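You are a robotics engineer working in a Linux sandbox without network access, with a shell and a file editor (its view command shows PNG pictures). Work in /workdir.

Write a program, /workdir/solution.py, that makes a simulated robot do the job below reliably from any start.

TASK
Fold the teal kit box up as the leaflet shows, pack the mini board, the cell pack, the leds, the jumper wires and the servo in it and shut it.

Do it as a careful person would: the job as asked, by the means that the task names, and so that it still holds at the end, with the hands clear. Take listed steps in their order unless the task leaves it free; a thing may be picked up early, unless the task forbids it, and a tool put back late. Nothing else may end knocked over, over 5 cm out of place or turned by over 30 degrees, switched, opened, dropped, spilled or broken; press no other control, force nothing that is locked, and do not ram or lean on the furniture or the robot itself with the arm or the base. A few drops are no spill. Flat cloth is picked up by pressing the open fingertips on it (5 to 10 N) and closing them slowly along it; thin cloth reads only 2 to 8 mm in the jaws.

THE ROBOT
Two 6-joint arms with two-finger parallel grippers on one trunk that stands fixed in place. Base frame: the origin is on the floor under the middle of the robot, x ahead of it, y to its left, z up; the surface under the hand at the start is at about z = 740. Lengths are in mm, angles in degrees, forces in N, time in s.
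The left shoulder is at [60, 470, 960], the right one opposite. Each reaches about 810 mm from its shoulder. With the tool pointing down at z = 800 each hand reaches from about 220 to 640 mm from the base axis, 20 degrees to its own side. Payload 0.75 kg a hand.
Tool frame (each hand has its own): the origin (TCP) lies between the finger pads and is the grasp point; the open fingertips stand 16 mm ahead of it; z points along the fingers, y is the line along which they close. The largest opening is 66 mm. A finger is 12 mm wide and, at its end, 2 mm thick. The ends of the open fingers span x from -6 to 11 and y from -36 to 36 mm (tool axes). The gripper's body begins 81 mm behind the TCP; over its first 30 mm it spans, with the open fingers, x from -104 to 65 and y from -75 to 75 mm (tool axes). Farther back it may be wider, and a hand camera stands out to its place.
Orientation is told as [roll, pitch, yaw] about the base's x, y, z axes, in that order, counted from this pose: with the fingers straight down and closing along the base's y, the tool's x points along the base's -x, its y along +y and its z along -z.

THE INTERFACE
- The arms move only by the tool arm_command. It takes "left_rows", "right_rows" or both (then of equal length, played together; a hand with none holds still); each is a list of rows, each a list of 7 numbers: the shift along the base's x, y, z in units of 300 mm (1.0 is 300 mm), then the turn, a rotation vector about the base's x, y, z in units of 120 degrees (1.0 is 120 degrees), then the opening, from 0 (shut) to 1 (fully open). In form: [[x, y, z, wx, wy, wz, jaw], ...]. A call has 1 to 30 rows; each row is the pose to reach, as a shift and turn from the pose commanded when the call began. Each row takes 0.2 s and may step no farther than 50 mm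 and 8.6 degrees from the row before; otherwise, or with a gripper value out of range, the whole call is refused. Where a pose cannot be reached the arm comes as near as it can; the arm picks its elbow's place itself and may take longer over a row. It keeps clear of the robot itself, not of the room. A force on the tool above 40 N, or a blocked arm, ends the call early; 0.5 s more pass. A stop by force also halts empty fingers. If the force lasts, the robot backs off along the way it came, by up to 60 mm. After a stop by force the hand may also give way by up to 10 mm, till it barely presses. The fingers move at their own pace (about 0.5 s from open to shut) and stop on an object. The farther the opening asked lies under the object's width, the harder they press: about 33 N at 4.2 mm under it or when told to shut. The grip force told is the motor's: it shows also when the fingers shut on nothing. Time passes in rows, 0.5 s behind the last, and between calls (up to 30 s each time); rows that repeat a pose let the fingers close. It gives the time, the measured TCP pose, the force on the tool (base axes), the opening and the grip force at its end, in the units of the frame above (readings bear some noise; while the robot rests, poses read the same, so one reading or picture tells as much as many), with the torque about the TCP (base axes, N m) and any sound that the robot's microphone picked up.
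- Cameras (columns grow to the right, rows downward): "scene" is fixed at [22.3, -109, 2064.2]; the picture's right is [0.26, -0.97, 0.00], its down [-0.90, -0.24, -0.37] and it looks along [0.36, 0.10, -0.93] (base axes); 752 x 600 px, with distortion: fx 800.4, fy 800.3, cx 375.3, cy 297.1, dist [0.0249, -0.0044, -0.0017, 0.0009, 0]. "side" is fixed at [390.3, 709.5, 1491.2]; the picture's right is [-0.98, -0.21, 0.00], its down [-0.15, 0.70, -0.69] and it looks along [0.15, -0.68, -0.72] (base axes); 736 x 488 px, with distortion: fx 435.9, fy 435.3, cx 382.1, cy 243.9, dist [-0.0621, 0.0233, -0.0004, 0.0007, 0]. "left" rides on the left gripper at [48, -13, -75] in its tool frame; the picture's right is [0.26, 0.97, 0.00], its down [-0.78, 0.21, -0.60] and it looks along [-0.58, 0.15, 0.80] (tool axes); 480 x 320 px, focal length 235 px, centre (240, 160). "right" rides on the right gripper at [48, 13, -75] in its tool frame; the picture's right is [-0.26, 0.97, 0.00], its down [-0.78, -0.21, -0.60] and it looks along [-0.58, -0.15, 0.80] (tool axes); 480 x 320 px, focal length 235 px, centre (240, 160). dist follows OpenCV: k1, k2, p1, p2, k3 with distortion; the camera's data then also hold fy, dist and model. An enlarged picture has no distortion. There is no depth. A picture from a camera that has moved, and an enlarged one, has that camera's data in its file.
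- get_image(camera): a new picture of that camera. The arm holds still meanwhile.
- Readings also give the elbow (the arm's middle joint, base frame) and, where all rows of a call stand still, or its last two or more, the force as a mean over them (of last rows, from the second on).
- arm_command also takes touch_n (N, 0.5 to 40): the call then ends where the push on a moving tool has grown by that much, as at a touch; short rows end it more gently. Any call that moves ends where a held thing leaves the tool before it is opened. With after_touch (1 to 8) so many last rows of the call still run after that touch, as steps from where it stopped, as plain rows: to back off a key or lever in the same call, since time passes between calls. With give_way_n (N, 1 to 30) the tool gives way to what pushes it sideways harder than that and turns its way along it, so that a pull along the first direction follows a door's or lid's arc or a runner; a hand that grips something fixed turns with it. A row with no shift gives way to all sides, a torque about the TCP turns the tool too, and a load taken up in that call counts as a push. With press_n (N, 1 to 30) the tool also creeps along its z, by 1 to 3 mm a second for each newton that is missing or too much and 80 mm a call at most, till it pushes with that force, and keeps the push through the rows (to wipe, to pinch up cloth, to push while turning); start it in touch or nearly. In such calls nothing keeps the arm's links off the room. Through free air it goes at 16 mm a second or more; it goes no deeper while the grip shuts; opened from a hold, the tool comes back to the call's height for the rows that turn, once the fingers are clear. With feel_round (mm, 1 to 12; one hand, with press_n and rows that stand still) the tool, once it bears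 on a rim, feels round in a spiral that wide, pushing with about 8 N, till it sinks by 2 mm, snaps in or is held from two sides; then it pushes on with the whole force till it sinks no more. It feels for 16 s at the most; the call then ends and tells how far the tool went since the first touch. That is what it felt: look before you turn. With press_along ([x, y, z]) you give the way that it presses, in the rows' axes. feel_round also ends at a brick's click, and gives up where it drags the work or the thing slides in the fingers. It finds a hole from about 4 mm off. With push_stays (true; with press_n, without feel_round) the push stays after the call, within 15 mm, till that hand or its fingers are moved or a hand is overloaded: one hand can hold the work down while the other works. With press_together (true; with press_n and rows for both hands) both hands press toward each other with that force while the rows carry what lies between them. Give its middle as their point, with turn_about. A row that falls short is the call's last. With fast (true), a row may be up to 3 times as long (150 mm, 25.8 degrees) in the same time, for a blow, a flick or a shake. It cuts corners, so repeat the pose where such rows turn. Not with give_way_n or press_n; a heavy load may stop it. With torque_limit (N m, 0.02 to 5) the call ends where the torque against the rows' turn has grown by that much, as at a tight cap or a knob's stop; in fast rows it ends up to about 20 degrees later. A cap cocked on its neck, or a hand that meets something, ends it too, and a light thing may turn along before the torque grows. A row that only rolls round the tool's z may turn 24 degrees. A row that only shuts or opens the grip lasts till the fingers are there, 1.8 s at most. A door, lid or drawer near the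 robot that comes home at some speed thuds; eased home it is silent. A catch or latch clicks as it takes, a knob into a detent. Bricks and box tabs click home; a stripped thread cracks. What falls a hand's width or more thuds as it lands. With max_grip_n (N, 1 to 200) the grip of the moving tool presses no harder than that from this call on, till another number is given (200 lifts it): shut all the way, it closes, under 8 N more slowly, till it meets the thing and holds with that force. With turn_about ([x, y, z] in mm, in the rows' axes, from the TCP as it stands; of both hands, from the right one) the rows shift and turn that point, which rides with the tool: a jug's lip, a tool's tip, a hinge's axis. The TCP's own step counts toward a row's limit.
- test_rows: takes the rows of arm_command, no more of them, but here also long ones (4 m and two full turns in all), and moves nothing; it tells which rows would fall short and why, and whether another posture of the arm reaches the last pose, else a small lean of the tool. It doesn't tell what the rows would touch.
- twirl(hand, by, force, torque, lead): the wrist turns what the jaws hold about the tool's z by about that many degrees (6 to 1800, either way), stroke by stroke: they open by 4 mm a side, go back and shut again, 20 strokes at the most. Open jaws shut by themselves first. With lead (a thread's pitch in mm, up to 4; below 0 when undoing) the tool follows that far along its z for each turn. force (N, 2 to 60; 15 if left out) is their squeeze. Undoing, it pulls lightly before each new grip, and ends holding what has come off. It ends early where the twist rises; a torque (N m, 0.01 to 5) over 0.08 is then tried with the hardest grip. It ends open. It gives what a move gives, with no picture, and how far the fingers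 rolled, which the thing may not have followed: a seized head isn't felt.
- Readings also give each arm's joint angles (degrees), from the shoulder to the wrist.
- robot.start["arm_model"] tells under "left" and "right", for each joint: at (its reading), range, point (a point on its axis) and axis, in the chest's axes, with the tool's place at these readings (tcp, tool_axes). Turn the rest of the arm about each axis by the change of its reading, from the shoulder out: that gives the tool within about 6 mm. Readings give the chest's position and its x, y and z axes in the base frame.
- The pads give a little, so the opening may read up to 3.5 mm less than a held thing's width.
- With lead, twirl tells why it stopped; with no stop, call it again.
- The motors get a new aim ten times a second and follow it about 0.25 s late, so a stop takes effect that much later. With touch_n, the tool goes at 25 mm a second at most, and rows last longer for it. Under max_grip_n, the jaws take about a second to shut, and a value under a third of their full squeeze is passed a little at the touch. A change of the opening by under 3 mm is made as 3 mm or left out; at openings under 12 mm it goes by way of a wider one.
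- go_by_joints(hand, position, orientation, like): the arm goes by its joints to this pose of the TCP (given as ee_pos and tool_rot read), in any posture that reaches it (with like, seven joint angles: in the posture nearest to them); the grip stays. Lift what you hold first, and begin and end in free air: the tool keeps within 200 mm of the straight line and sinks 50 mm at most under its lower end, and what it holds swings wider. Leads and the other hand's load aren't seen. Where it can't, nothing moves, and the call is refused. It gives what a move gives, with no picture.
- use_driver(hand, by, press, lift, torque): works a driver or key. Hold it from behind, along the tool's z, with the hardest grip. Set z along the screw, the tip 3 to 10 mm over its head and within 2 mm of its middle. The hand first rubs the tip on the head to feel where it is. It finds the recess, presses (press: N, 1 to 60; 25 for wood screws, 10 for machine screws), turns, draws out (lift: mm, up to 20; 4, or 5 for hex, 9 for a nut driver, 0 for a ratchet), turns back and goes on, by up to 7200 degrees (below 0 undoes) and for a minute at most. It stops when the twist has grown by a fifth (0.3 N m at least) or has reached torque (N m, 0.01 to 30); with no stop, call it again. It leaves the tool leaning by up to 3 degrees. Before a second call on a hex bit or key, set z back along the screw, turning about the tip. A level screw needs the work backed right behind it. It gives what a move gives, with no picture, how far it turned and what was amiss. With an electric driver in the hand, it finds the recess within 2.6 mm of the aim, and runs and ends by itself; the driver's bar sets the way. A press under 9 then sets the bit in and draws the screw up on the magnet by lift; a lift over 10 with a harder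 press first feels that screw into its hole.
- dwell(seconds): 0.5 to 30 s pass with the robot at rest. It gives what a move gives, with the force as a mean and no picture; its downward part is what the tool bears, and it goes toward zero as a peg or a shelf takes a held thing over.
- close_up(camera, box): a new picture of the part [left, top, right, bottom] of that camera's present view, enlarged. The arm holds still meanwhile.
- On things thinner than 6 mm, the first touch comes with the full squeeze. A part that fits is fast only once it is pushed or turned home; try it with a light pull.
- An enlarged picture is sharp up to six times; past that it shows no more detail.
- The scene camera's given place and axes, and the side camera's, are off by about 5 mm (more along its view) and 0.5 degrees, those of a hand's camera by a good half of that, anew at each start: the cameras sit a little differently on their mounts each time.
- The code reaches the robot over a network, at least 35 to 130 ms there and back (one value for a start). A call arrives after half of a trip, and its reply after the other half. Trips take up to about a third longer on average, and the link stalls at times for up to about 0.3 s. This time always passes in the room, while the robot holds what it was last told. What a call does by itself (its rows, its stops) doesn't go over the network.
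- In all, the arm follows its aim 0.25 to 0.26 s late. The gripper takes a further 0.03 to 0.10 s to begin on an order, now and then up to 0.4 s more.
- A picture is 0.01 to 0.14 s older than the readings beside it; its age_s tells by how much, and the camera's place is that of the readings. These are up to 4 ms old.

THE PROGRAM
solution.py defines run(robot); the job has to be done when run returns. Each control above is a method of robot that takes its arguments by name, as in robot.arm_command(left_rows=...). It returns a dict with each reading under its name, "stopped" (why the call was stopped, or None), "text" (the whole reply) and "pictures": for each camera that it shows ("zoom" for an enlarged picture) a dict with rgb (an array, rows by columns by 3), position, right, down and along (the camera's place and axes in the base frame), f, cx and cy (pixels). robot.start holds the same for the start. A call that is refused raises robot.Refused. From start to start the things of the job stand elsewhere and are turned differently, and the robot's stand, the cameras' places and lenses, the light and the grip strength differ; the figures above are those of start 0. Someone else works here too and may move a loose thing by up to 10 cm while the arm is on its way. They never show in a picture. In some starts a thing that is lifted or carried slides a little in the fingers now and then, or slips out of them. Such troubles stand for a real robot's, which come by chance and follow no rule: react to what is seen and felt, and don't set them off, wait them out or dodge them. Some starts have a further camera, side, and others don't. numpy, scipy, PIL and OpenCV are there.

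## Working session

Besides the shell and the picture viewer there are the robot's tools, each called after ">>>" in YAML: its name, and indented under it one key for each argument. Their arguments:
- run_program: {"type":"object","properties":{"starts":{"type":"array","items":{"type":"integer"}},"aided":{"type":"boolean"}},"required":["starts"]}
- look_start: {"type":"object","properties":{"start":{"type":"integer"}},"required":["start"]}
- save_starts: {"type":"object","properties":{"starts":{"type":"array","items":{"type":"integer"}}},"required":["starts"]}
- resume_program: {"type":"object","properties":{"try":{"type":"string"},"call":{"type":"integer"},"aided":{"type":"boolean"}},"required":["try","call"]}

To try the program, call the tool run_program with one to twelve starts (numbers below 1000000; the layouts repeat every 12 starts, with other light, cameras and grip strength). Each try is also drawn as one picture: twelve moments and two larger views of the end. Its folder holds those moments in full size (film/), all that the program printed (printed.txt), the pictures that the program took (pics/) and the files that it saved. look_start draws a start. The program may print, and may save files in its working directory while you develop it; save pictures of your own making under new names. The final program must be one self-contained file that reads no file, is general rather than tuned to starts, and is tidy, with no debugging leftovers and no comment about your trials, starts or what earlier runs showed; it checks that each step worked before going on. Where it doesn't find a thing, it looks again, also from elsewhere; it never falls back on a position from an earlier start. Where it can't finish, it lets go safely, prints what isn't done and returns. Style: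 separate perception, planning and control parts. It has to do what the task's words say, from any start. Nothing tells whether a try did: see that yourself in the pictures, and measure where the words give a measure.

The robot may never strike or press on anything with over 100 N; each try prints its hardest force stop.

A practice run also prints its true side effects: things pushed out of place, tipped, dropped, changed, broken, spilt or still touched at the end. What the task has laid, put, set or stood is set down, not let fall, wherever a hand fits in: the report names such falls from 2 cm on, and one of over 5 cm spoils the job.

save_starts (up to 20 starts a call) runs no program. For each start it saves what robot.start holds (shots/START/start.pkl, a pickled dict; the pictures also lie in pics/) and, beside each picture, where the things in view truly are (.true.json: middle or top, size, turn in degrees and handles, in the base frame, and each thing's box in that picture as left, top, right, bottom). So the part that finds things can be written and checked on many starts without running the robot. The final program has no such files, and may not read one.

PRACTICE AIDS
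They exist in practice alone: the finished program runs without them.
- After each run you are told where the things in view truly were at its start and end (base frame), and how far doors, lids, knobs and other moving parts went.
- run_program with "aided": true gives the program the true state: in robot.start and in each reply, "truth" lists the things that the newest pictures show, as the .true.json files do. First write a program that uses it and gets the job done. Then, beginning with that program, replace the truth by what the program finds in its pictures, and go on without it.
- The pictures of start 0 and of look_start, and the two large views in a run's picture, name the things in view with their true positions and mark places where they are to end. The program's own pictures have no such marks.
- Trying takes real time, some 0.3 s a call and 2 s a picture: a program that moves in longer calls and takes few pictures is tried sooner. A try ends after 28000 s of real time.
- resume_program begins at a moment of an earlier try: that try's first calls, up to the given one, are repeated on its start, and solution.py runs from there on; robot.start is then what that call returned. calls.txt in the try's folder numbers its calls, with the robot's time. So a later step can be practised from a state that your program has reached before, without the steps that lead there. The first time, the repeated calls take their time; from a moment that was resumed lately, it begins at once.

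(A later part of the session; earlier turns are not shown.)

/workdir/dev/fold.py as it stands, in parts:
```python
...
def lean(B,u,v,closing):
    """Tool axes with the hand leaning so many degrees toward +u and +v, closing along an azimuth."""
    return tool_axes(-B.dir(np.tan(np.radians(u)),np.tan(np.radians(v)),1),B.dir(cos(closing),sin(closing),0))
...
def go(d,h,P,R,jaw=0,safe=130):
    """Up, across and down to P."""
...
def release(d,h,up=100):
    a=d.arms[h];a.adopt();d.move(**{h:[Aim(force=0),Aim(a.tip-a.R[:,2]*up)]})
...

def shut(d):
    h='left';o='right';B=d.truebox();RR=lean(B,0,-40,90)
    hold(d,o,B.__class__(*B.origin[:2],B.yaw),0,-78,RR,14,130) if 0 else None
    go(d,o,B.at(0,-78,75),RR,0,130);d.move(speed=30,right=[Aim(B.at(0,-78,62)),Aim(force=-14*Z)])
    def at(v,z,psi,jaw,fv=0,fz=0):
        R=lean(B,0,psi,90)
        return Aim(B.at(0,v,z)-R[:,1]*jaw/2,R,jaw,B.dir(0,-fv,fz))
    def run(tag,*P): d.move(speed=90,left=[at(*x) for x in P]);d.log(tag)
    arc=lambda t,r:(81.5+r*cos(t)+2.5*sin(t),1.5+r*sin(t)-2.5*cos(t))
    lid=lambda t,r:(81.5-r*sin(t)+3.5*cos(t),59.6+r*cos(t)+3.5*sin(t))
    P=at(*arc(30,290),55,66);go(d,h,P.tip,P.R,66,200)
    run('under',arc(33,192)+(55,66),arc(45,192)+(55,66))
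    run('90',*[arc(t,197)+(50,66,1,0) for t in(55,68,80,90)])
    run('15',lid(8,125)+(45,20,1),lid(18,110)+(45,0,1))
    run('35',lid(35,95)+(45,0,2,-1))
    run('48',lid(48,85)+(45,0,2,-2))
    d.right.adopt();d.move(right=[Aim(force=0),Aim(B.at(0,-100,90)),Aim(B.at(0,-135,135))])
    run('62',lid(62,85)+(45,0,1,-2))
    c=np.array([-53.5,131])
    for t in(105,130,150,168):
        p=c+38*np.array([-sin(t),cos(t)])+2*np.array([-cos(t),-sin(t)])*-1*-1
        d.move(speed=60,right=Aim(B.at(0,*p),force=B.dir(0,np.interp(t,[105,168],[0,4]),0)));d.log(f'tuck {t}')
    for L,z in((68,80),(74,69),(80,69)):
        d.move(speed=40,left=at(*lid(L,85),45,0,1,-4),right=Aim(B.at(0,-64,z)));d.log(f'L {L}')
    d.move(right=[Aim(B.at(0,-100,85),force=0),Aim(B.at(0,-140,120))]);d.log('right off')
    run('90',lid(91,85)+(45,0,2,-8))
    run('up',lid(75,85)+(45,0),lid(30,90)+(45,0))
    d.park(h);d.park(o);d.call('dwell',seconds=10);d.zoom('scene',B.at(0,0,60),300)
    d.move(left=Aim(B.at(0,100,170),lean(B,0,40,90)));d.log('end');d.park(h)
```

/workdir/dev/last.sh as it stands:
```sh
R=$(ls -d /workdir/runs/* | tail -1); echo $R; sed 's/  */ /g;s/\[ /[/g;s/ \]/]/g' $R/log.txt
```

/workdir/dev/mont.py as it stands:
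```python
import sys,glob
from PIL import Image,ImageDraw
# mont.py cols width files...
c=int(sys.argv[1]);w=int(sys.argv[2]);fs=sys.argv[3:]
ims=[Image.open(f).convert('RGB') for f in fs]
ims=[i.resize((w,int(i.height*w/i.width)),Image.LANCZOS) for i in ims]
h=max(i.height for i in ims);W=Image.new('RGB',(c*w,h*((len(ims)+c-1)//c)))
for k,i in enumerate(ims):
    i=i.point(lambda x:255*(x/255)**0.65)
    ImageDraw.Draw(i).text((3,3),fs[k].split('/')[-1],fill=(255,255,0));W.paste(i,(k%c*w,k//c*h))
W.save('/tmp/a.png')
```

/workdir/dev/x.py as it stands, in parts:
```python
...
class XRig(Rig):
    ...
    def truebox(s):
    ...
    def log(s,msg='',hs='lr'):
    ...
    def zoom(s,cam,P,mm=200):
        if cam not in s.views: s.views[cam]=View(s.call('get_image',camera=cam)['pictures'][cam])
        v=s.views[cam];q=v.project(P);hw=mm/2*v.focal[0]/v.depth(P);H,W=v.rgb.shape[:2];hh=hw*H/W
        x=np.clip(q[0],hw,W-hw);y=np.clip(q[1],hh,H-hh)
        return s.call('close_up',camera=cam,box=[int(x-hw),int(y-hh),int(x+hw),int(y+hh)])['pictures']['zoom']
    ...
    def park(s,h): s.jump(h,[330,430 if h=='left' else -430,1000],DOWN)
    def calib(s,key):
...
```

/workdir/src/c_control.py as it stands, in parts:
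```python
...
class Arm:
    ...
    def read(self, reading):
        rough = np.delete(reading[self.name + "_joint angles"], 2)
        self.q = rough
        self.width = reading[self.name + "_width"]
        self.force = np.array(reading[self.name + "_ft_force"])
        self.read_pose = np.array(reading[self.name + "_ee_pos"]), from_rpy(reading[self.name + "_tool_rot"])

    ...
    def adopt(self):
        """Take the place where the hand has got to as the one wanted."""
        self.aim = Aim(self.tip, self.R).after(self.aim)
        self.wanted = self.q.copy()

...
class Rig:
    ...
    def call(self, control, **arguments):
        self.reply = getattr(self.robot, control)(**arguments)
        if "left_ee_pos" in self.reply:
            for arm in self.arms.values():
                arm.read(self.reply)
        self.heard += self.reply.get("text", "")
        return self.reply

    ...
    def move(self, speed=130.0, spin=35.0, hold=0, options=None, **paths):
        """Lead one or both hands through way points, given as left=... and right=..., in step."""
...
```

>>> resume_program:
  try: "runs/039_start6"
  call: 173
  aided: true

```text
start 6: the program ran to its end; ended at 528 s after 108 calls; force stops 0; side effects: none; picture: runs/041_start6/film.png
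truly, at the start (base frame, mm): teal kit box middle [460.0, 51.0, 741.0], turned -7.0 degrees; mini board middle [296.0, -380.0, 748.0], turned -113.0 degrees; teal kit box inside top [460.0, 53.0, 743.0], turned -7.0 degrees; cell pack middle [621.0, -249.0, 748.0], turned -58.0 degrees; leds middle [452.0, -369.0, 748.0], turned 60.0 degrees; jumper wires middle [614.0, -359.0, 748.0], turned -109.0 degrees; servo middle [320.0, -274.0, 749.0], turned 125.0 degrees; teal kit box left side middle [340.0, 65.0, 741.0], turned to 0.0 degrees (shut 90.0, open 0.0); teal kit box left front ear middle [328.0, -42.0, 741.0], turned to -0.0 degrees (shut 90.0, open 0.0); teal kit box left back ear middle [353.0, 172.0, 741.0], turned to 0.0 degrees (shut 90.0, open 0.0); teal kit box front wall middle [447.0, -59.0, 741.0], turned to -0.0 degrees (shut 90.0, open 0.0); teal kit box wall top middle [443.0, -91.0, 741.0], turned to -0.0 degrees (shut 90.0, open 0.0); teal kit box inner wall middle [440.0, -123.0, 741.0], turned to -0.0 degrees (shut 90.0, open 0.0); teal kit box back wall middle [473.0, 161.0, 741.0], turned to -0.0 degrees (shut 90.0, open 0.0); teal kit box left lid wing middle [377.0, 282.0, 741.0], turned to 0.0 degrees (shut 90.0, open 0.0); teal kit box right side middle [580.0, 37.0, 741.0], turned to -0.0 degrees (shut 90.0, open 0.0)
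truly, at the end (base frame, mm): teal kit box middle [396.0, -122.0, 741.0], turned 0.0 degrees; mini board middle [296.0, -380.0, 748.0], turned -113.0 degrees; teal kit box inside top [396.0, -120.0, 743.0], turned 0.0 degrees; cell pack middle [621.0, -249.0, 748.0], turned -58.0 degrees; leds middle [452.0, -369.0, 748.0], turned 60.0 degrees; jumper wires middle [614.0, -359.0, 748.0], turned -109.0 degrees; servo middle [320.0, -274.0, 749.0], turned 125.0 degrees; purple keycap middle [345.0, 442.0, 746.0], turned -92.0 degrees; orange keycap middle [345.0, 392.0, 746.0], turned -87.0 degrees; green keycap middle [345.0, 492.0, 746.0], turned -88.0 degrees; blue keycap middle [397.0, 442.0, 746.0], turned -94.0 degrees; red keycap middle [397.0, 392.0, 746.0], turned -90.0 degrees; white keycap middle [397.0, 492.0, 746.0], turned -96.0 degrees; yellow keycap middle [449.0, 442.0, 746.0], turned -83.0 degrees; pink keycap middle [449.0, 492.0, 746.0], turned -89.0 degrees; teal kit box wall top middle [396.0, -200.0, 800.0], turned to 82.8 degrees (shut 90.0, open 0.0)
truly, parts that move: teal kit box left side turns from 90 (shut) to 0 (open) degrees: 0 at the start, 0 to 89.1 on the way, 89.1 at the end; teal kit box left front ear turns from 90 (shut) to 0 (open) degrees: -0 at the start, -0 to 90.5 on the way, 89.6 at the end; teal kit box left back ear turns from 90 (shut) to 0 (open) degrees: 0 at the start, 0 to 90.4 on the way, 88.5 at the end; teal kit box front wall turns from 90 (shut) to 0 (open) degrees: -0 at the start, -0 to 90.2 on the way, 89.6 at the end; teal kit box wall top turns from 90 (shut) to 0 (open) degrees: -0 at the start, -0 to 82.8 on the way, 82.8 at the end; teal kit box inner wall turns from 90 (shut) to 0 (open) degrees: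 -0 at the start, -0 to 98.4 on the way, 96.5 at the end; teal kit box back wall turns from 90 (shut) to 0 (open) degrees: -0 at the start, -0.1 to 90.5 on the way, 54.6 at the end; teal kit box left lid wing turns from 90 (shut) to 0 (open) degrees: 0 at the start, 0 to 169.6 on the way, 86.7 at the end
```

```bash
cd /workdir && sh dev/last.sh
```

```text
/workdir/runs/041_start6
dragged 2 [398.4 -119.6 740.] 0.3300829263544009
dragged 2 [395.8 -133.8 740.] -0.6601439435810982
side lean 0
202 lift -0.5 [-135. 219.2 -0.5] e-3 |L -91.8,218.4,37.0 e -3,-1,-2 F -11,1,1 | LBE=90 LW=40 LS=89 RBE=91 RS=89 
203 rest |L -110.0,217.0,28.5 e -1,-1,-2 F 0,-0,2 | LW=15 
206 press 6 155 |L -38.0,245.5,23.3 e 0,-0,-3 F -4,2,5 | box 0,2,2 y-0 t0 LW=150 
207 press 7 173 |L -34.9,246.8,12.1 e -0,1,-5 F -3,1,5 | box 0,2,2 y-0 t0 LW=170 
209 free |L -72.1,245.3,82.7 e 1,-1,-2 F 0,0,-4 | box 0,2,2 y-0 t0 LW=87 
side lean 10
219 lift -0.2 [138.3 218. -0.3] e-2 |L 93.2,219.2,36.3 e 2,1,-2 F 19,-5,2 | RBE=86 RW=41 
220 rest |L 105.9,219.5,27.5 e -3,1,-2 F -10,6,1 | RW=16 
223 press 6 174 |L 34.1,248.5,10.7 e -0,3,-5 F 4,0,12 | RW=172 
225 free |L 69.6,246.5,79.1 e -3,1,-6 F -1,0,-3 | RW=89 
235 lift -0.6 [-1.3 341.7 -0.4] e-0 |L -1.9,292.1,45.4 e -1,0,1 F -2,12,3 | LF=50 
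236 rest |L -0.5,316.2,36.2 e -0,1,-2 F 5,-4,-3 | LF=22 
237 under |L -1.9,337.6,1.2 e -2,1,-2 F -7,9,6 | LF=20 
238 crease |L -0.6,285.8,35.7 e -1,-0,-3 F -4,6,2 | LF=104 
239 back |L -0.5,360.1,57.2 e -0,0,-3 F 4,-2,-3 | LF=51 
245 low |L -0.1,285.8,34.7 e -0,1,-1 F -3,2,4 | FW=90 IW=98 WT=81 
246 30 |L 4.1,252.5,142.0 e 4,3,-0 F -1,2,-4 | LID=13 LF=54 
247 under |L 0.3,257.5,29.8 e 0,1,-2 F -3,3,3 | LID=1 LF=51 
248 55 |L 0.6,173.8,182.2 e 1,-1,-2 F 0,2,-3 | BW=46 LID=12 
249 90 |L -1.4,35.1,220.7 e -1,1,-1 F -6,9,-0 | BW=90 LID=10 
250 off |L -0.6,314.7,168.2 e -1,-0,-3 F 5,-2,-2 | BW=31 
253 back wall done |L -67.7,566.1,251.1 e 1,0,1 F 0,-1,-3 |R -65.2,-289.9,255.3 e 0,0,0 F 5,1,1 | 
259 under |L -0.0,202.0,159.9 e -0,2,-3 F -1,-0,-5 |R -2.0,-77.6,59.9 e -2,0,-2 F 1,-1,20 | LFE=90 LID=0 RFE=90 
260 90 |L -2.0,63.7,221.4 e -2,1,-2 F -4,7,-1 |R -2.7,-77.8,59.5 e -3,0,-2 F 2,-1,20 | LID=6 
261 15 |L 1.1,52.5,165.7 e 1,2,0 F -4,8,1 |R -2.8,-78.0,59.4 e -3,-0,-3 F 1,-2,20 | box 0,0,3 y0 t1 LFE=90 LID=14 LF=52 RFE=90 
262 35 |L 1.5,31.0,141.8 e 1,1,2 F -5,8,2 |R -2.8,-78.0,59.4 e -3,-0,-3 F 2,-0,21 | IW=97 LFE=90 LID=32 RFE=90 WT=82 
263 48 |L -0.8,18.7,121.1 e -1,-2,2 F -5,7,3 |R -3.3,-77.4,59.4 e -3,1,-3 F 2,1,19 | LID=45 
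265 62 |L -1.5,6.7,103.4 e -1,-1,1 F -6,8,3 |R -1.2,-134.5,135.2 e -1,0,0 F -1,0,-3 | BW=90 LID=60 RBE=90 
266 tuck 105 |L -1.2,6.6,102.8 e -1,-1,0 F -5,6,3 |R -1.3,-90.8,117.2 e -1,-1,-2 F -5,-2,1 | LF=53 
267 tuck 130 |L -1.3,6.8,101.6 e -1,-1,-1 F -6,8,2 |R -0.4,-81.9,103.6 e -0,-1,-1 F -4,-2,1 | LID=61 LF=74 
268 tuck 150 |L -1.2,6.9,101.5 e -1,-1,-1 F -6,8,3 |R -0.4,-72.0,95.4 e -0,-1,-2 F -4,-4,2 | LF=92 
269 tuck 168 |L -1.2,7.3,100.1 e -1,-1,-2 F -4,7,2 |R -1.5,-58.7,92.3 e -1,1,-1 F -5,-5,2 | box -1,14,1 y0 t0 LID=66 LF=89 
270 L 68 |L -1.2,6.2,85.6 e -1,2,-9 F -6,8,3 |R -1.9,-60.8,79.1 e -2,3,-1 F 1,-1,2 | box 0,19,1 y0 t0 LW=88 LID=76 LF=68 
271 L 74 |L -1.1,4.3,76.1 e -1,4,-10 F -5,9,3 |R -1.5,-60.1,68.6 e -1,4,-0 F 2,-1,2 | box 0,21,1 y1 t0 LID=81 LF=61 
272 L 80 |L -0.4,1.8,69.7 e -0,3,-8 F -5,7,3 |R -2.1,-60.1,67.8 e -2,4,-1 F 1,1,2 | box 0,20,1 y1 t0 LID=85 LF=48 
273 right off |L -1.2,0.9,70.0 e -1,3,-8 F -5,6,4 |R -2.6,-140.6,118.3 e -3,-1,-2 F 5,2,-2 | box 0,19,1 y1 t0 
274 90 |L 0.2,-2.6,63.1 e 0,1,1 F -4,10,14 |R -2.9,-140.6,118.8 e -3,-1,-1 F 5,1,-2 | box 0,16,1 y1 t0 LID=88 LF=10 
275 up |L -0.0,38.5,134.7 e -0,-1,-5 F 6,-8,-1 |R -3.2,-141.3,118.4 e -3,-1,-2 F 4,1,-3 | box -1,16,1 y0 t0 BW=79 LID=54 LF=31 RBE=89 
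280 end |L 0.6,100.4,168.0 e 1,0,-2 F -5,6,-0 |R -68.7,-291.0,252.2 e 1,-1,2 F 0,1,-1 | box 0,16,1 y0 t0 BW=55 LBE=88 LW=87 LID=51 RBE=87 
```

View /workdir/runs/041_start6/film.png

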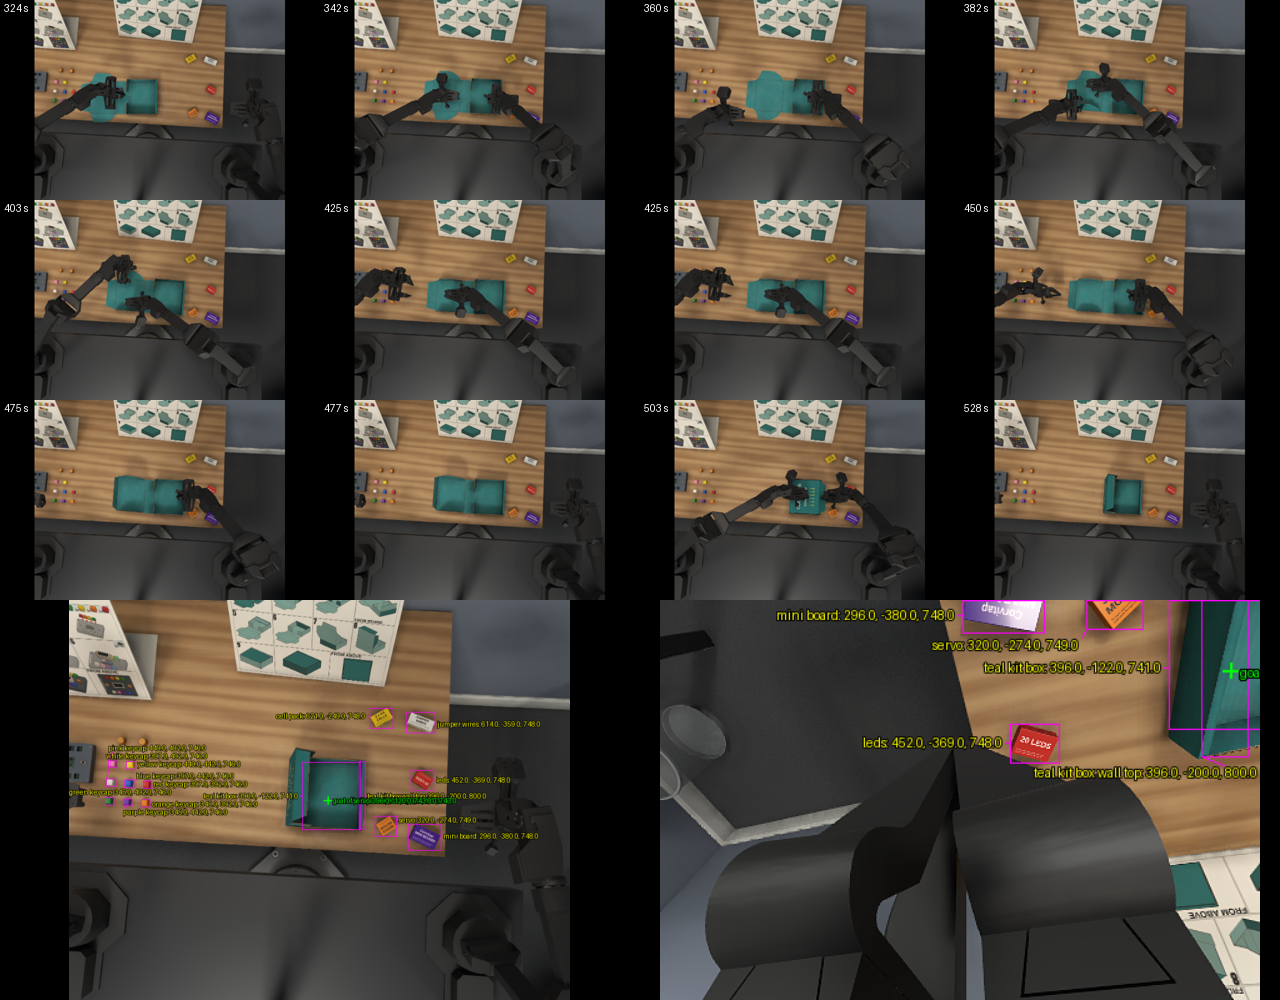

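```bash
cd /workdir && python3 - <<'E'
s=open('dev/fold.py').read()
i=s.index('def shut(d):')
s=s[:i]+'''def shut(d):
    h='left';o='right';B=d.truebox();RR=lean(B,0,-40,90)
    go(d,o,B.at(0,-78,75),RR,0,130);d.move(speed=30,right=[Aim(B.at(0,-78,62)),Aim(force=-14*Z)])
    def at(v,z,psi,jaw,fv=0,fz=0,finger=1):
        R=lean(B,0,psi,90)
        return Aim(B.at(0,v,z)-finger*R[:,1]*jaw/2,R,jaw,B.dir(0,-fv,fz))
    def run(tag,*P): d.move(speed=90,left=[at(*x) for x in P]);d.log(tag)
    arc=lambda t,r:(81.5+r*cos(t)+2.5*sin(t),1.5+r*sin(t)-2.5*cos(t))
    lid=lambda t,r:(81.5-r*sin(t)+2*cos(t),59.6+r*cos(t)+2*sin(t))
    P=at(*arc(30,290),55,66);go(d,h,P.tip,P.R,66,200)
    run('under',arc(33,192)+(55,66),arc(45,192)+(55,66))
    run('90',*[arc(t,197)+(50,66,1,0) for t in(55,68,80,90)])
    run('15',lid(0,150)+(45,10,1),lid(5,100)+(45,0,1),lid(15,70)+(45,0,2))
    run('35',lid(35,55)+(42,30,3,-1,-1))
    run('48',lid(48,55)+(40,64,3,-3,-1))
    def both(L,fz):
        b=np.array(lid(L,55));return at(*b,np.degrees(np.arccos((85-b[0])/65)),65,1,fz,-1)
    d.right.adopt();d.move(right=[Aim(force=0),Aim(B.at(0,-100,90)),Aim(B.at(0,-135,135))])
    d.move(speed=60,left=both(62,-4));d.log('62')
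    def flap(L,t,r,f):
        e=np.array([-sin(t),cos(t)]);n=np.array([-cos(t),-sin(t)])
        return Aim(B.at(0,*(np.array([81.5-153*sin(L),59.6+153*cos(L)])+r*e-2*n)),force=B.dir(0,*(n*f)))
    for t,f in((105,0),(130,2),(150,4),(168,5)):
        d.move(speed=60,right=flap(62,t,38,f));d.log(f'tuck {t}')
    for L,t,r in((66,174,37),(70,178,36),(75,179,33)):
        d.move(speed=40,left=both(L,-4),right=flap(L,t,r,5));d.log(f'L {L}')
    d.move(right=[Aim(B.at(0,-100,85),force=0),Aim(B.at(0,-110,130))]);d.log('right off')
    d.move(speed=40,left=both(84,-6));d.log('84')
    d.move(right=[Aim(B.at(0,-55,120)),Aim(B.at(0,-55,85))]);d.move(speed=30,left=both(90,-4),right=[Aim(B.at(0,-62,62)),Aim(force=-12*Z)]);d.log('90')
    d.right.adopt();d.move(right=[Aim(force=0),Aim(B.at(0,-62,70))]);d.log('right off')
    d.move(right=Aim(B.at(0,-110,130)));d.log('right off')
    release(d,h,10);d.log('left 10');release(d,h,60);d.log('left off')
    d.park(h);d.park(o);d.call('dwell',seconds=10);d.zoom('scene',B.at(0,0,60),300)
    d.move(left=Aim(B.at(0,100,170),lean(B,0,40,90)));d.log('end');d.park(h)
'''
open('dev/fold.py','w').write(s)
E
cat > solution.py <<'E'
import sys; sys.path.insert(0,'/workdir/dev')
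from fold import *
@experiment
def run(d):
    d.n=253;d.calib(6)
    shut(d)
E
sed -n 1,40p src/b_see.py; sed -n 250,256p runs/041_start6/calls.txt | cut -c1-150
```

```text
# ======================================================================== the kit box

CARD = 3.0
HALF_OUTLINE = [(0, -201.5), (32, -201.5), (34, -204.5), (65, -204.5), (67, -201.5), (85.7, -201.5),
                (88.7, -139.6), (92.5, -139.6), (94, -137.5), (137, -137.5), (147.3, -119), (147.3, -78.4),
                (149.5, -78.4), (149.5, 78.4), (147.3, 78.4), (147.3, 119), (137, 137.5), (94, 137.5),
                (91.3, 139.6), (87.3, 139.6), (87.3, 146), (96, 148.5), (106, 154), (116, 165), (136.8, 201),
                (136.8, 266), (87.3, 286), (87.3, 292.5), (82, 292.5), (70.3, 342), (0, 342)]
OUTLINE = np.array(HALF_OUTLINE + [(-u, v) for u, v in HALF_OUTLINE[-2:0:-1]], float)


def along_outline(polygon, step=6.0):
    """Points along an anticlockwise polygon, clear of its corners, with their outward normals."""
    points, normals = [], []
    for a, b in zip(polygon, np.roll(polygon, -1, 0)):
        length = np.linalg.norm(b - a)
        if length >= 9:
            for s in np.linspace(3, length - 3, max(1, int(length / step))):
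                points.append(a + (b - a) * s / length)
                normals.append(np.array([b[1] - a[1], a[0] - b[0]]) / length)
    return np.array(points), np.array(normals)


# ======================================================================== perception

class View:
    """A picture with its camera."""

    def __init__(self, picture):
        self.rgb = picture["rgb"]
        self.place = np.array(picture["position"], float)
        self.axes = Rotation.from_matrix(np.array([picture[k] for k in ("right", "down", "along")]).T).as_matrix()
        self.focal = np.array([picture["f"], picture.get("fy", picture["f"])], float)
        self.centre = np.array([picture["cx"], picture["cy"]], float)
        self.dist = np.array(picture.get("dist", [0] * 5), float)
        smooth = cv2.GaussianBlur(self.rgb.astype(np.float32), (0, 0), 0.7)
        self.teal_level = smooth @ np.float32([-2, 1, 1])
        self.teal = self.teal_level / (smooth.sum(-1) + 30)

250 470.5 s arm_command
251 472.7 s go_by_joints
252 474.9 s arm_command
253 476.9 s go_by_joints
254 476.9 s get_image
255 477.1 s close_up
256 479.5 s arm_command
```

>>> resume_program:
  try: "runs/041_start6"
  call: 253
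  aided: true

```text
start 6: the program ran to its end; ended at 537 s after 34 calls; force stops 0; side effects: none; picture: runs/042_start6/film.png
truly, at the start (base frame, mm): teal kit box middle [460.0, 51.0, 741.0], turned -7.0 degrees; mini board middle [296.0, -380.0, 748.0], turned -113.0 degrees; teal kit box inside top [460.0, 53.0, 743.0], turned -7.0 degrees; cell pack middle [621.0, -249.0, 748.0], turned -58.0 degrees; leds middle [452.0, -369.0, 748.0], turned 60.0 degrees; jumper wires middle [614.0, -359.0, 748.0], turned -109.0 degrees; servo middle [320.0, -274.0, 749.0], turned 125.0 degrees; teal kit box left side middle [340.0, 65.0, 741.0], turned to 0.0 degrees (shut 90.0, open 0.0); teal kit box left front ear middle [328.0, -42.0, 741.0], turned to -0.0 degrees (shut 90.0, open 0.0); teal kit box left back ear middle [353.0, 172.0, 741.0], turned to 0.0 degrees (shut 90.0, open 0.0); teal kit box front wall middle [447.0, -59.0, 741.0], turned to -0.0 degrees (shut 90.0, open 0.0); teal kit box wall top middle [443.0, -91.0, 741.0], turned to -0.0 degrees (shut 90.0, open 0.0); teal kit box inner wall middle [440.0, -123.0, 741.0], turned to -0.0 degrees (shut 90.0, open 0.0); teal kit box back wall middle [473.0, 161.0, 741.0], turned to -0.0 degrees (shut 90.0, open 0.0); teal kit box left lid wing middle [377.0, 282.0, 741.0], turned to 0.0 degrees (shut 90.0, open 0.0); teal kit box right side middle [580.0, 37.0, 741.0], turned to -0.0 degrees (shut 90.0, open 0.0)
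truly, at the end (base frame, mm): teal kit box middle [402.0, -136.0, 741.0], turned -1.0 degrees; mini board middle [296.0, -380.0, 748.0], turned -113.0 degrees; teal kit box inside top [402.0, -135.0, 743.0], turned -1.0 degrees; cell pack middle [621.0, -249.0, 748.0], turned -58.0 degrees; leds middle [452.0, -369.0, 748.0], turned 60.0 degrees; jumper wires middle [614.0, -359.0, 748.0], turned -109.0 degrees; servo middle [320.0, -274.0, 749.0], turned 125.0 degrees; purple keycap middle [345.0, 442.0, 746.0], turned -92.0 degrees; orange keycap middle [345.0, 392.0, 746.0], turned -87.0 degrees; green keycap middle [345.0, 492.0, 746.0], turned -88.0 degrees; blue keycap middle [397.0, 442.0, 746.0], turned -94.0 degrees; red keycap middle [397.0, 392.0, 746.0], turned -90.0 degrees; white keycap middle [397.0, 492.0, 746.0], turned -96.0 degrees; yellow keycap middle [449.0, 442.0, 746.0], turned -83.0 degrees; pink keycap middle [449.0, 492.0, 746.0], turned -89.0 degrees; teal kit box wall top middle [401.0, -215.0, 800.0], turned to 85.3 degrees (shut 90.0, open 0.0)
truly, parts that move: teal kit box left side turns from 90 (shut) to 0 (open) degrees: 0 at the start, 0 to 89.6 on the way, 89.6 at the end; teal kit box left front ear turns from 90 (shut) to 0 (open) degrees: -0 at the start, -0 to -0 on the way, -0 at the end; teal kit box left back ear turns from 90 (shut) to 0 (open) degrees: 0 at the start, 0 to 91.5 on the way, 89.9 at the end; teal kit box front wall turns from 90 (shut) to 0 (open) degrees: -0 at the start, -0 to 90.5 on the way, 89.6 at the end; teal kit box wall top turns from 90 (shut) to 0 (open) degrees: -0 at the start, -0 to 85.3 on the way, 85.3 at the end; teal kit box inner wall turns from 90 (shut) to 0 (open) degrees: -0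 at the start, -0 to 98.4 on the way, 95.1 at the end; teal kit box back wall turns from 90 (shut) to 0 (open) degrees: -0 at the start, -0.1 to 90.4 on the way, 87.9 at the end; teal kit box left lid wing turns from 90 (shut) to 0 (open) degrees: 0 at the start, 0 to 169.6 on the way, 88.2 at the end
```

```bash
cd /workdir && sh dev/last.sh
```

```text
/workdir/runs/042_start6
259 under |L 15.0,210.4,173.9 e 15,10,11 F -3,10,6 |R -2.1,-80.3,58.9 e -2,-2,-3 F 1,-3,24 | box 4,-5,1 y-2 t0 FW=90 IW=97 LW=86 LS=89 LF=51 RW=89 RS=89 WT=82 
260 90 |L -0.4,63.1,222.8 e -0,0,-1 F -5,7,-0 |R -2.0,-80.1,59.0 e -2,-2,-3 F 2,-2,22 | box 4,-5,1 y-2 t0 LID=6 
261 15 |L -0.8,62.3,130.9 e -1,-3,3 F -5,7,2 |R -2.0,-80.1,59.0 e -2,-2,-3 F 1,-2,21 | box 4,-4,1 y-2 t0 BW=90 LBE=90 LID=13 
262 35 |L 1.2,59.9,100.3 e 1,-3,5 F -5,7,4 |R -2.0,-80.1,59.0 e -2,-2,-3 F 1,-2,22 | box 4,-4,1 y-2 t0 LID=30 RBE=90 
263 48 |L -2.4,63.0,77.9 e -2,-4,1 F -4,7,4 |R -2.0,-80.1,59.0 e -2,-2,-3 F 1,-1,21 | box 4,-4,1 y-2 t0 IW=96 LID=45 LF=50 WT=83 
265 62 |L -2.7,59.9,63.6 e -3,0,-4 F -4,6,4 |R -1.0,-136.6,134.6 e -1,-2,-0 F -1,0,-3 | box 3,-4,1 y-2 t0 LID=61 
266 tuck 105 |L -2.2,59.6,63.8 e -2,0,-3 F -4,7,4 |R -1.3,-92.9,121.1 e -1,-2,-2 F -5,-2,2 | box 3,-4,1 y-2 t0 FW=90 
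267 tuck 130 |L -3.7,59.6,61.8 e -4,0,-5 F -2,5,4 |R -1.2,-85.2,105.8 e -1,-1,-3 F 1,-1,3 | box 3,-4,1 y-2 t0 LW=87 LID=64 LF=66 
268 tuck 150 |L -3.7,60.0,60.5 e -4,1,-7 F -2,5,3 |R -1.3,-75.8,94.7 e -1,-2,-5 F -4,-4,3 | box 3,-4,1 y-2 t0 LID=65 LF=89 
269 tuck 168 |L -3.2,61.1,60.1 e -3,2,-7 F -3,7,3 |R -0.1,-63.7,93.4 e -0,-0,-1 F -4,-6,2 | box 4,2,1 y-1 t0 BW=88 LID=71 LF=96 
270 L 66 |L -0.7,63.1,59.5 e -1,5,-5 F -7,12,6 |R -0.6,-63.9,83.8 e -1,0,-1 F 2,-4,4 | box 6,3,1 y-1 t0 BW=86 LBE=89 LID=75 LF=92 
271 L 70 |L 0.2,60.1,59.4 e 0,2,-3 F -6,11,9 |R 0.9,-66.6,75.7 e 1,-1,-0 F 2,-3,2 | box 6,3,1 y-1 t0 BW=90 LID=73 LF=98 
272 L 75 |L -0.6,60.9,52.8 e -1,4,-7 F -5,10,4 |R -0.9,-66.1,66.0 e -1,3,-0 F 2,-1,3 | box 6,3,1 y-1 t0 BW=88 LID=83 LF=94 
273 right off |L -0.1,60.6,53.4 e -0,4,-6 F -5,9,4 |R -2.0,-112.1,126.7 e -2,-2,-3 F -2,0,-3 | box 6,3,1 y-1 t0 
274 84 |L -0.0,59.8,45.8 e -0,4,-7 F -5,9,6 |R -2.5,-112.2,126.6 e -3,-2,-3 F 0,2,-4 | box 6,3,1 y-1 t0 LBE=90 LID=92 
276 90 |L -0.3,57.5,44.5 e -0,2,-3 F -5,10,6 |R -2.4,-64.2,54.9 e -2,-2,-7 F 4,2,11 | box 7,2,1 y-1 t0 BW=89 LBE=92 LF=86 RBE=91 WT=85 
277 right off |L -0.0,57.7,44.4 e -0,2,-3 F -5,9,7 |R -0.5,-64.0,69.1 e -0,-2,-1 F -1,-1,-3 | box 7,1,1 y-1 t0 
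278 right off |L 0.1,57.5,43.9 e 0,2,-3 F -4,8,5 |R -1.6,-110.4,126.3 e -2,-0,-4 F 3,1,-3 | box 7,1,1 y-1 t0 
279 left 10 |L -1.8,63.6,47.2 e -2,2,-6 F 7,-10,-3 |R -2.3,-110.8,127.3 e -2,-1,-3 F 4,1,-4 | box 6,2,1 y-1 t0 BW=88 LBE=90 LID=94 RBE=90 
280 left off |L -2.2,89.6,95.4 e -1,1,-6 F 6,-8,-2 |R -2.3,-110.8,127.3 e -2,-1,-3 F 5,2,-2 | box 6,2,1 y-1 t0 LF=84 
286 end |L -1.1,99.3,168.4 e -1,-1,-2 F -4,6,-0 |R -68.6,-290.6,252.2 e 1,-1,2 F 1,0,-2 | box 6,2,1 y-1 t0 
```

```bash
cd /workdir && ls runs/042_start6/pics runs/042_start6/film && python3 dev/mont.py 2 640 runs/042_start6/pics/*zoom.png runs/042_start6/film/01*.png runs/042_start6/film/02*.png runs/042_start6/film/03*.png; sed -n 254,262p runs/042_start6/calls.txt | cut -c1-150
```

```text
runs/042_start6/film:
00_324s.png
01_342s.png
02_360s.png
03_382s.png
04_403s.png
05_425s.png
06_450s.png
07_475s.png
08_500s.png
09_531s.png
10_531s.png
11_537s.png

runs/042_start6/pics:
337_scene.json
337_scene.png
338_zoom.json
338_zoom.png
254 477.7 s go_by_joints
255 478.6 s go_by_joints
256 481.0 s arm_command
257 482.9 s arm_command
258 485.3 s arm_command
259 487.8 s arm_command
260 490.4 s arm_command
261 492.4 s arm_command
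262 493.4 s arm_command
```

```bash
cd /workdir && python3 dev/mont.py 2 640 runs/042_start6/pics/338_zoom.png runs/041_start6/pics/*zoom.png | cat; ls runs/041_start6/pics
```

```text
304_scene.json
304_scene.png
305_zoom.json
305_zoom.png
330_zoom.json
330_zoom.png
```

View /tmp/a.png

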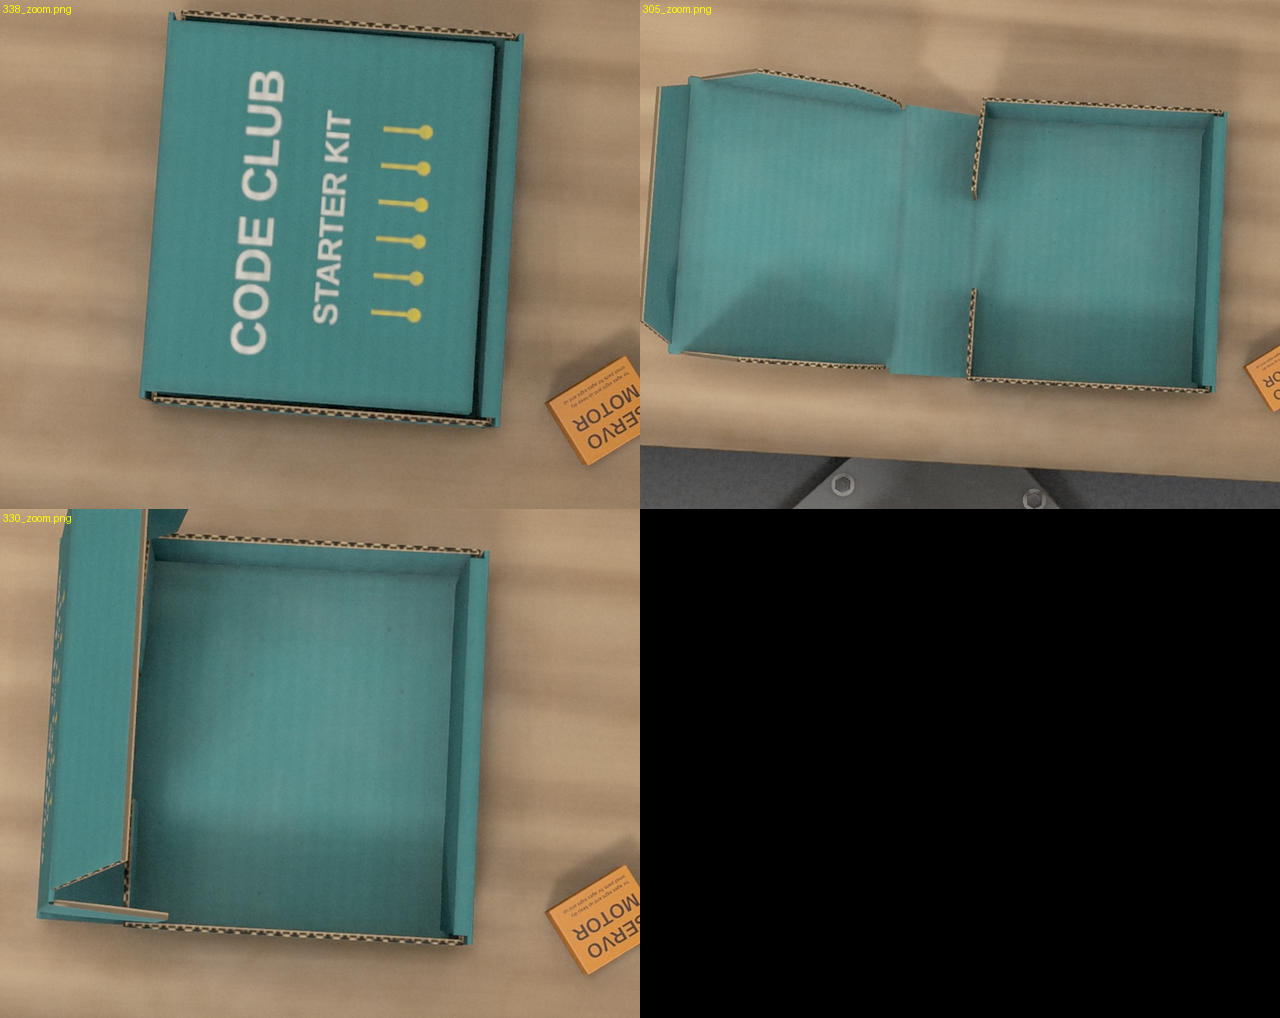

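```bash
cd /workdir && cat dev/col.py && sed -n 40,200p src/b_see.py && cat dev/full2.py && cat runs/039_start6/solution.py 2>/dev/null | head -40; python3 dev/lay.py; ls dev
```

```text
"""offline clearance checks"""
import numpy as np
from scipy.spatial import cKDTree
def _box(x0,x1,y0,y1,d0,d1,step=9):
    g=[np.linspace(a,b,max(2,int(abs(b-a)/step)+1)) for a,b in((x0,x1),(y0,y1),(-d0,-d1))]
    P=np.stack(np.meshgrid(*g,indexing='ij'),-1);m=np.ones(P.shape[:3],bool);m[1:-1,1:-1,1:-1]=False
    return P[m]
BODY=np.vstack([_box(-20,20,-73,73,90,120),_box(-28,28,-35,35,120,216),_box(40,58,-22,22,82,100),_box(-112,-60,-25,25,110,160),_box(-60,-20,-25,25,110,130)])
def fingers(jaw,d0=0):
    P=[]
    for d in np.arange(d0,91,5.):
        k=min(d/62,1);xs=np.linspace(-5-17*k,5+22*k,5) if d<=72 else np.linspace(-16,16,4)
        for s in(1,-1):
            for y in(5.5*min(d/70,1),2+min(22*d/55,23)): P+=[(x,s*(jaw/2+y),-d) for x in xs]
    return np.array(P)
def hand(tip,R,jaw,d0=0): return tip+np.vstack([fingers(jaw,d0),BODY])@R.T
def forearm(el,wr):
    a=(wr-el)/np.linalg.norm(wr-el);b=np.cross(a,[0,0,1.]);b/=np.linalg.norm(b);c=np.cross(a,b)
    return np.array([el+(wr-el)*s+(28 if s>.5 else 40)*(b*np.cos(t)+c*np.sin(t)) for s in np.linspace(0,1.07,22) for t in np.arange(8)*np.pi/4])
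def gap(A,B):
    d=cKDTree(A).query(B)[0];return d.min(),B[d.argmin()]
def platform(P): return np.hypot(np.maximum(P[:,0]-170,0),np.maximum(P[:,2]-830,0)).min()

    def depth(self, points):
        return (np.asarray(points, float) - self.place) @ self.axes[:, 2]

    def project(self, points):
        d = (np.asarray(points, float) - self.place) @ self.axes
        z = np.maximum(d[..., 2], 1e-3)
        x, y, k = d[..., 0] / z, d[..., 1] / z, self.dist
        r = np.minimum(x * x + y * y, 2.5)
        g = 1 + r * (k[0] + r * (k[1] + r * k[4]))
        return np.stack([x * g + 2 * k[2] * x * y + k[3] * (r + 2 * x * x),
                         y * g + k[2] * (r + 2 * y * y) + 2 * k[3] * x * y], -1) * self.focal + self.centre

    def on_level(self, pixels, z):
        """Where the pixels' rays meet a level plane."""
        K = np.array([[self.focal[0], 0, self.centre[0]], [0, self.focal[1], self.centre[1]], [0, 0, 1]])
        flat = cv2.undistortPoints(np.asarray(pixels, float).reshape(-1, 1, 2), K, self.dist)[:, 0]
        rays = np.c_[flat, np.ones(len(flat))] @ self.axes.T
        return self.place + rays * ((z - self.place[2]) / rays[:, 2:])


def sample(image, pixels):
    pixels = np.clip(pixels, -9999, 9999).astype(np.float32)
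    return cv2.remap(image, pixels[..., 0], pixels[..., 1], cv2.INTER_LINEAR,
                     borderMode=cv2.BORDER_CONSTANT, borderValue=(np.nan,) * 4)


def find_rim(view, points, outward, reach):
    """Search up to reach pixels to either side of each point for a step from teal to bare table.

    Gives the indices of the points found, their pixels and the search directions.
    """
    at = view.project(points)
    tangent = view.project(points + np.cross(Z, outward)) - at
    normal = np.c_[tangent[:, 1], -tangent[:, 0]] / (np.linalg.norm(tangent, axis=1)[:, None] + 1e-9)
    normal *= np.sign(((view.project(points + outward) - at) * normal).sum(1))[:, None]
    steps = np.arange(-reach - 4, reach + 4.1, 0.5)
    line = at[:, None] + normal[:, None] * steps[None, :, None]
    teal, level = sample(view.teal, line), sample(view.teal_level, line)
    score = np.nan_to_num(np.where((teal[:, :-16] > 0.2) & (teal[:, 16:] < -0.12), level[:, 6:-10] - level[:, 10:-6], 0))
    best = score.argmax(1)
    i = np.flatnonzero((score.max(1) > 15) & (best > 0) & (best < score.shape[1] - 1) & (view.depth(points) > 20))
    a, b, c = (score[i, best[i] + k] for k in (-1, 0, 1))
    offset = steps[8:-8][best[i]] + 0.25 * (a - c) / (a - 2 * b + c - 1e-6)
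    return i, at[i] + normal[i] * offset[:, None], normal[i]


def robust_fit(residuals, x, spread, scale, centre=0.0, rounds=3):
    """Gauss-Newton with outliers weighed down and a prior of the given spread about centre."""
    prior = 1 / np.asarray(spread, float) ** 2
    for _ in range(rounds):
        r = residuals(x)
        J = np.array([(residuals(x + 1e-3 * e) - r) / 1e-3 for e in np.eye(len(x))]).T
        w = 1 / (1 + (r / scale) ** 2) / max(1.0, scale) ** 2
        H = J.T @ (J * w[:, None]) + np.diag(prior)
        x = x - np.linalg.solve(H, J.T @ (w * r) + prior * (x - centre))
    return x, residuals(x), np.sqrt(np.diag(np.linalg.inv(H)))


def blank_rim(box):
    points, normals = along_outline(OUTLINE)
    return box.at(np.c_[points, np.full(len(points), CARD)]), box.dir(np.c_[normals, np.zeros(len(points))])


def calibrate_arm(model, shots, box):
    """Fit the arm's errors to hand pictures (view, joints, mount) of the flat blank; gives the inliers."""
    points, outward = blank_rim(box)

    def place(errors):
        for view, q, mount in shots:
            view.place, view.axes = model.camera(q, mount, errors)

    def residuals(errors):
        place(errors)
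        return np.concatenate([((view.project(points[i]) - pixel) * normal).sum(1)
                               for (view, _, _), (i, pixel, normal) in zip(shots, found)])

    for reach in (45, 35, 24, 14, 8, 5, 4):
        place(model.errors)
        found = [find_rim(view, points, outward, reach) for view, _, _ in shots]
        model.errors, misses, _ = robust_fit(residuals, model.errors, model.SPREAD / 2, max(0.7, reach / 6), rounds=2)
    place(model.errors)
    return int((np.abs(misses) < 1.5).sum()), np.median(np.abs(misses))

import sys; sys.path.insert(0,'/workdir/dev')
from fold import *
@experiment
def run(d):
    d.calib(6); B=place(d,Frame(425,15,0),10)
    d.move(right=Aim(B.at(-130,-100,130)))
    B=side_wall(d,B,-1)
    release(d,'left');B=place(d,Frame(385,12,3));d.move(left=Aim(B.at(130,120,130)))
    B=side_wall(d,B,1)
    release(d,'right');d.log('sides done');B=place(d,Frame(385,10,1),10)
    d.park('left');d.park('right')
    for f in(1,-1):
        h='left' if f>0 else 'right';o=other(h);B=d.truebox()
        hold(d,o,B,0,-f*40,lean(B,0,-f*24,across(h)),16)
        for s in(-1,1): ear(d,d.truebox(),s,f)
        d.park(h);release(d,o);d.park(o);d.log('ears done')
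    front(d)
import sys; sys.path.insert(0,'/workdir/dev')
from fold import *
@experiment
def run(d):
    d.restore(38,163);B=d.truebox();h='right';o='left'
    def at(v,z,psi,jaw,fv=0,fz=0):
        R=lean(B,-14*np.clip(1-psi/35,0,1),-psi,90)
        return Aim(B.at(0,v,z)+R[:,1]*jaw/2,R,jaw,B.dir(0,fv,fz)),Aim(force=B.dir(0,-.7*fv,-16))
    def run(tag,*P):
        p=[at(*x) for x in P];d.move(speed=90,**{h:[x[0] for x in p],o:[x[1] for x in p]});d.log(tag,'r');out(d.reply['text'][:150].replace('\n',' '),[k for k in d.reply if not k.startswith(('left','right'))])
    run('b4',(-82,20,4,5,4))
    run('b-2',(-82,20,-2,5,4))
    run('open',(-88,20,0,22),(-88,9,0,22))
    run('pinch',(-81,9,0,6),(-81,9,0,6),(-81,9,0,6))
    run('open',(-90,14,0,24),(-90,85,0,24),(-78,85,0,0))
    run('top',(-78,62,0,0),(-78,60,0,0,0,-14),(-78,60,0,0,0,-14))
    run('up',(-78,85,0,0))
    d.park(h);release(d,o);d.park(o);d.log('front done');d.zoom('scene',B.at(0,0,30),300)
__pycache__
cal_6.pkl
col.py
dry.py
fold.py
full1.py
full2.py
geo.py
kin.py
last.sh
lay.py
lib.py
mont.py
rect.py
shots_6.pkl
vis.py
x.py
```

View /tmp/a.png

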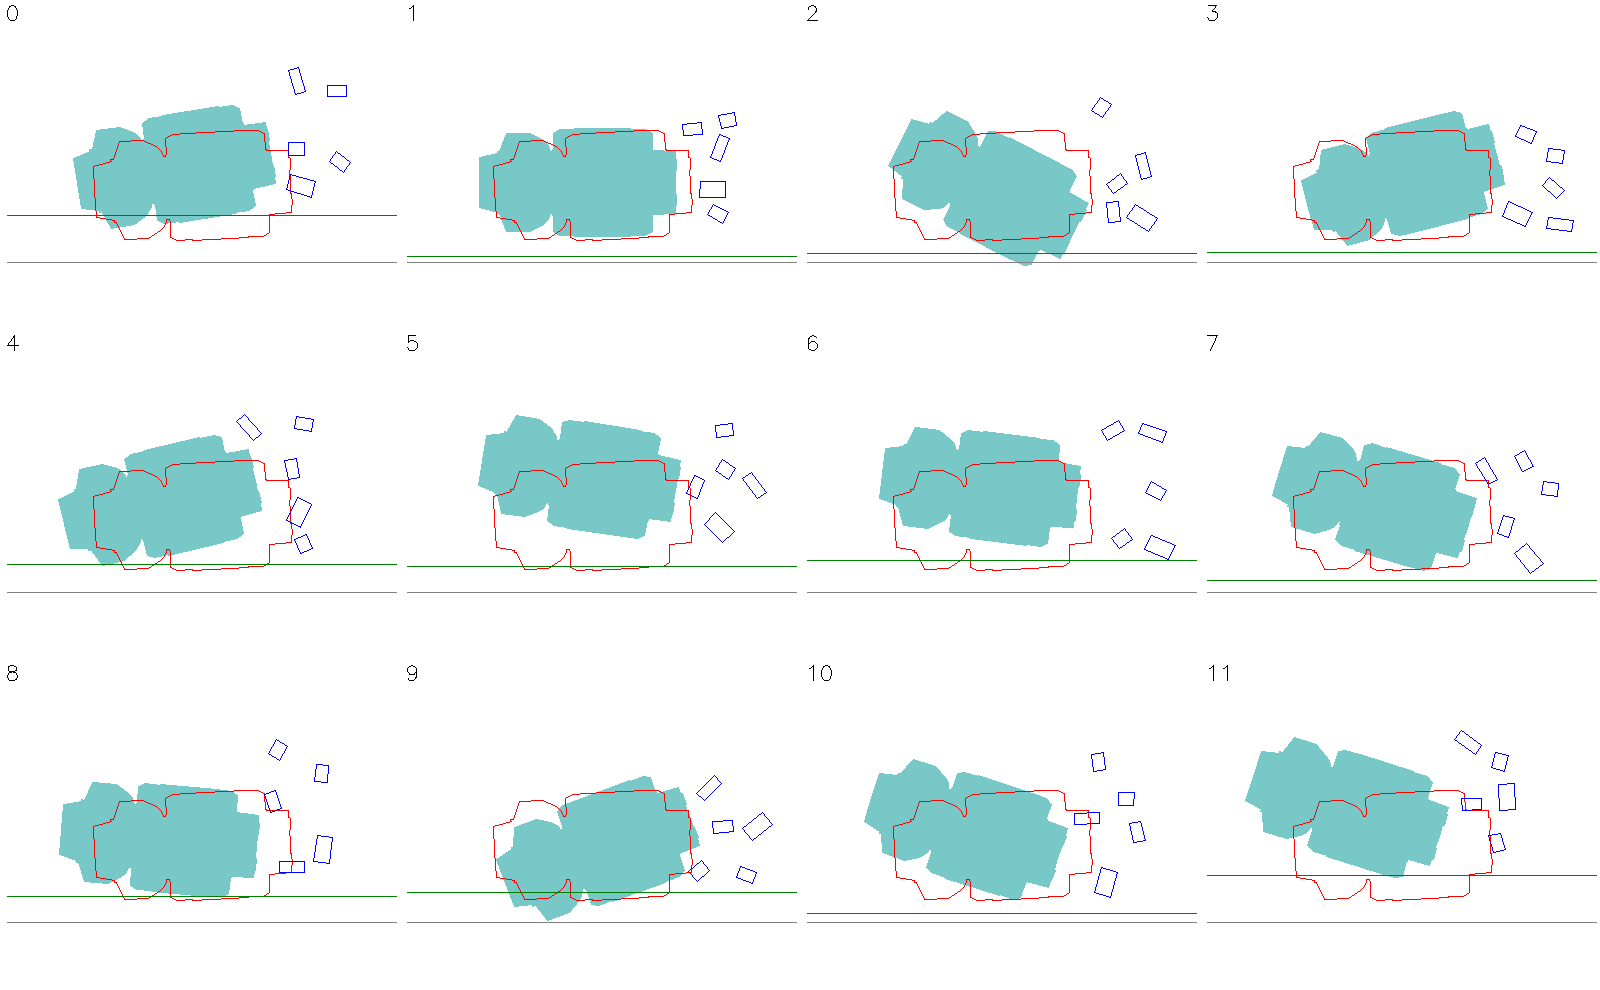

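```bash
cd /workdir
ls shots/0 shots/0/pics; python3 dev/mont.py 2 752 shots/0/pics/000_scene.png shots/3/pics/000_scene.png shots/8/pics/000_scene.png shots/11/pics/000_scene.png
```

```text
shots/0:
pics
start.pkl

shots/0/pics:
000_left.json
000_left.png
000_left.true.json
000_right.json
000_right.png
000_right.true.json
000_scene.json
000_scene.png
000_scene.true.json
000_side.json
000_side.png
000_side.true.json
```

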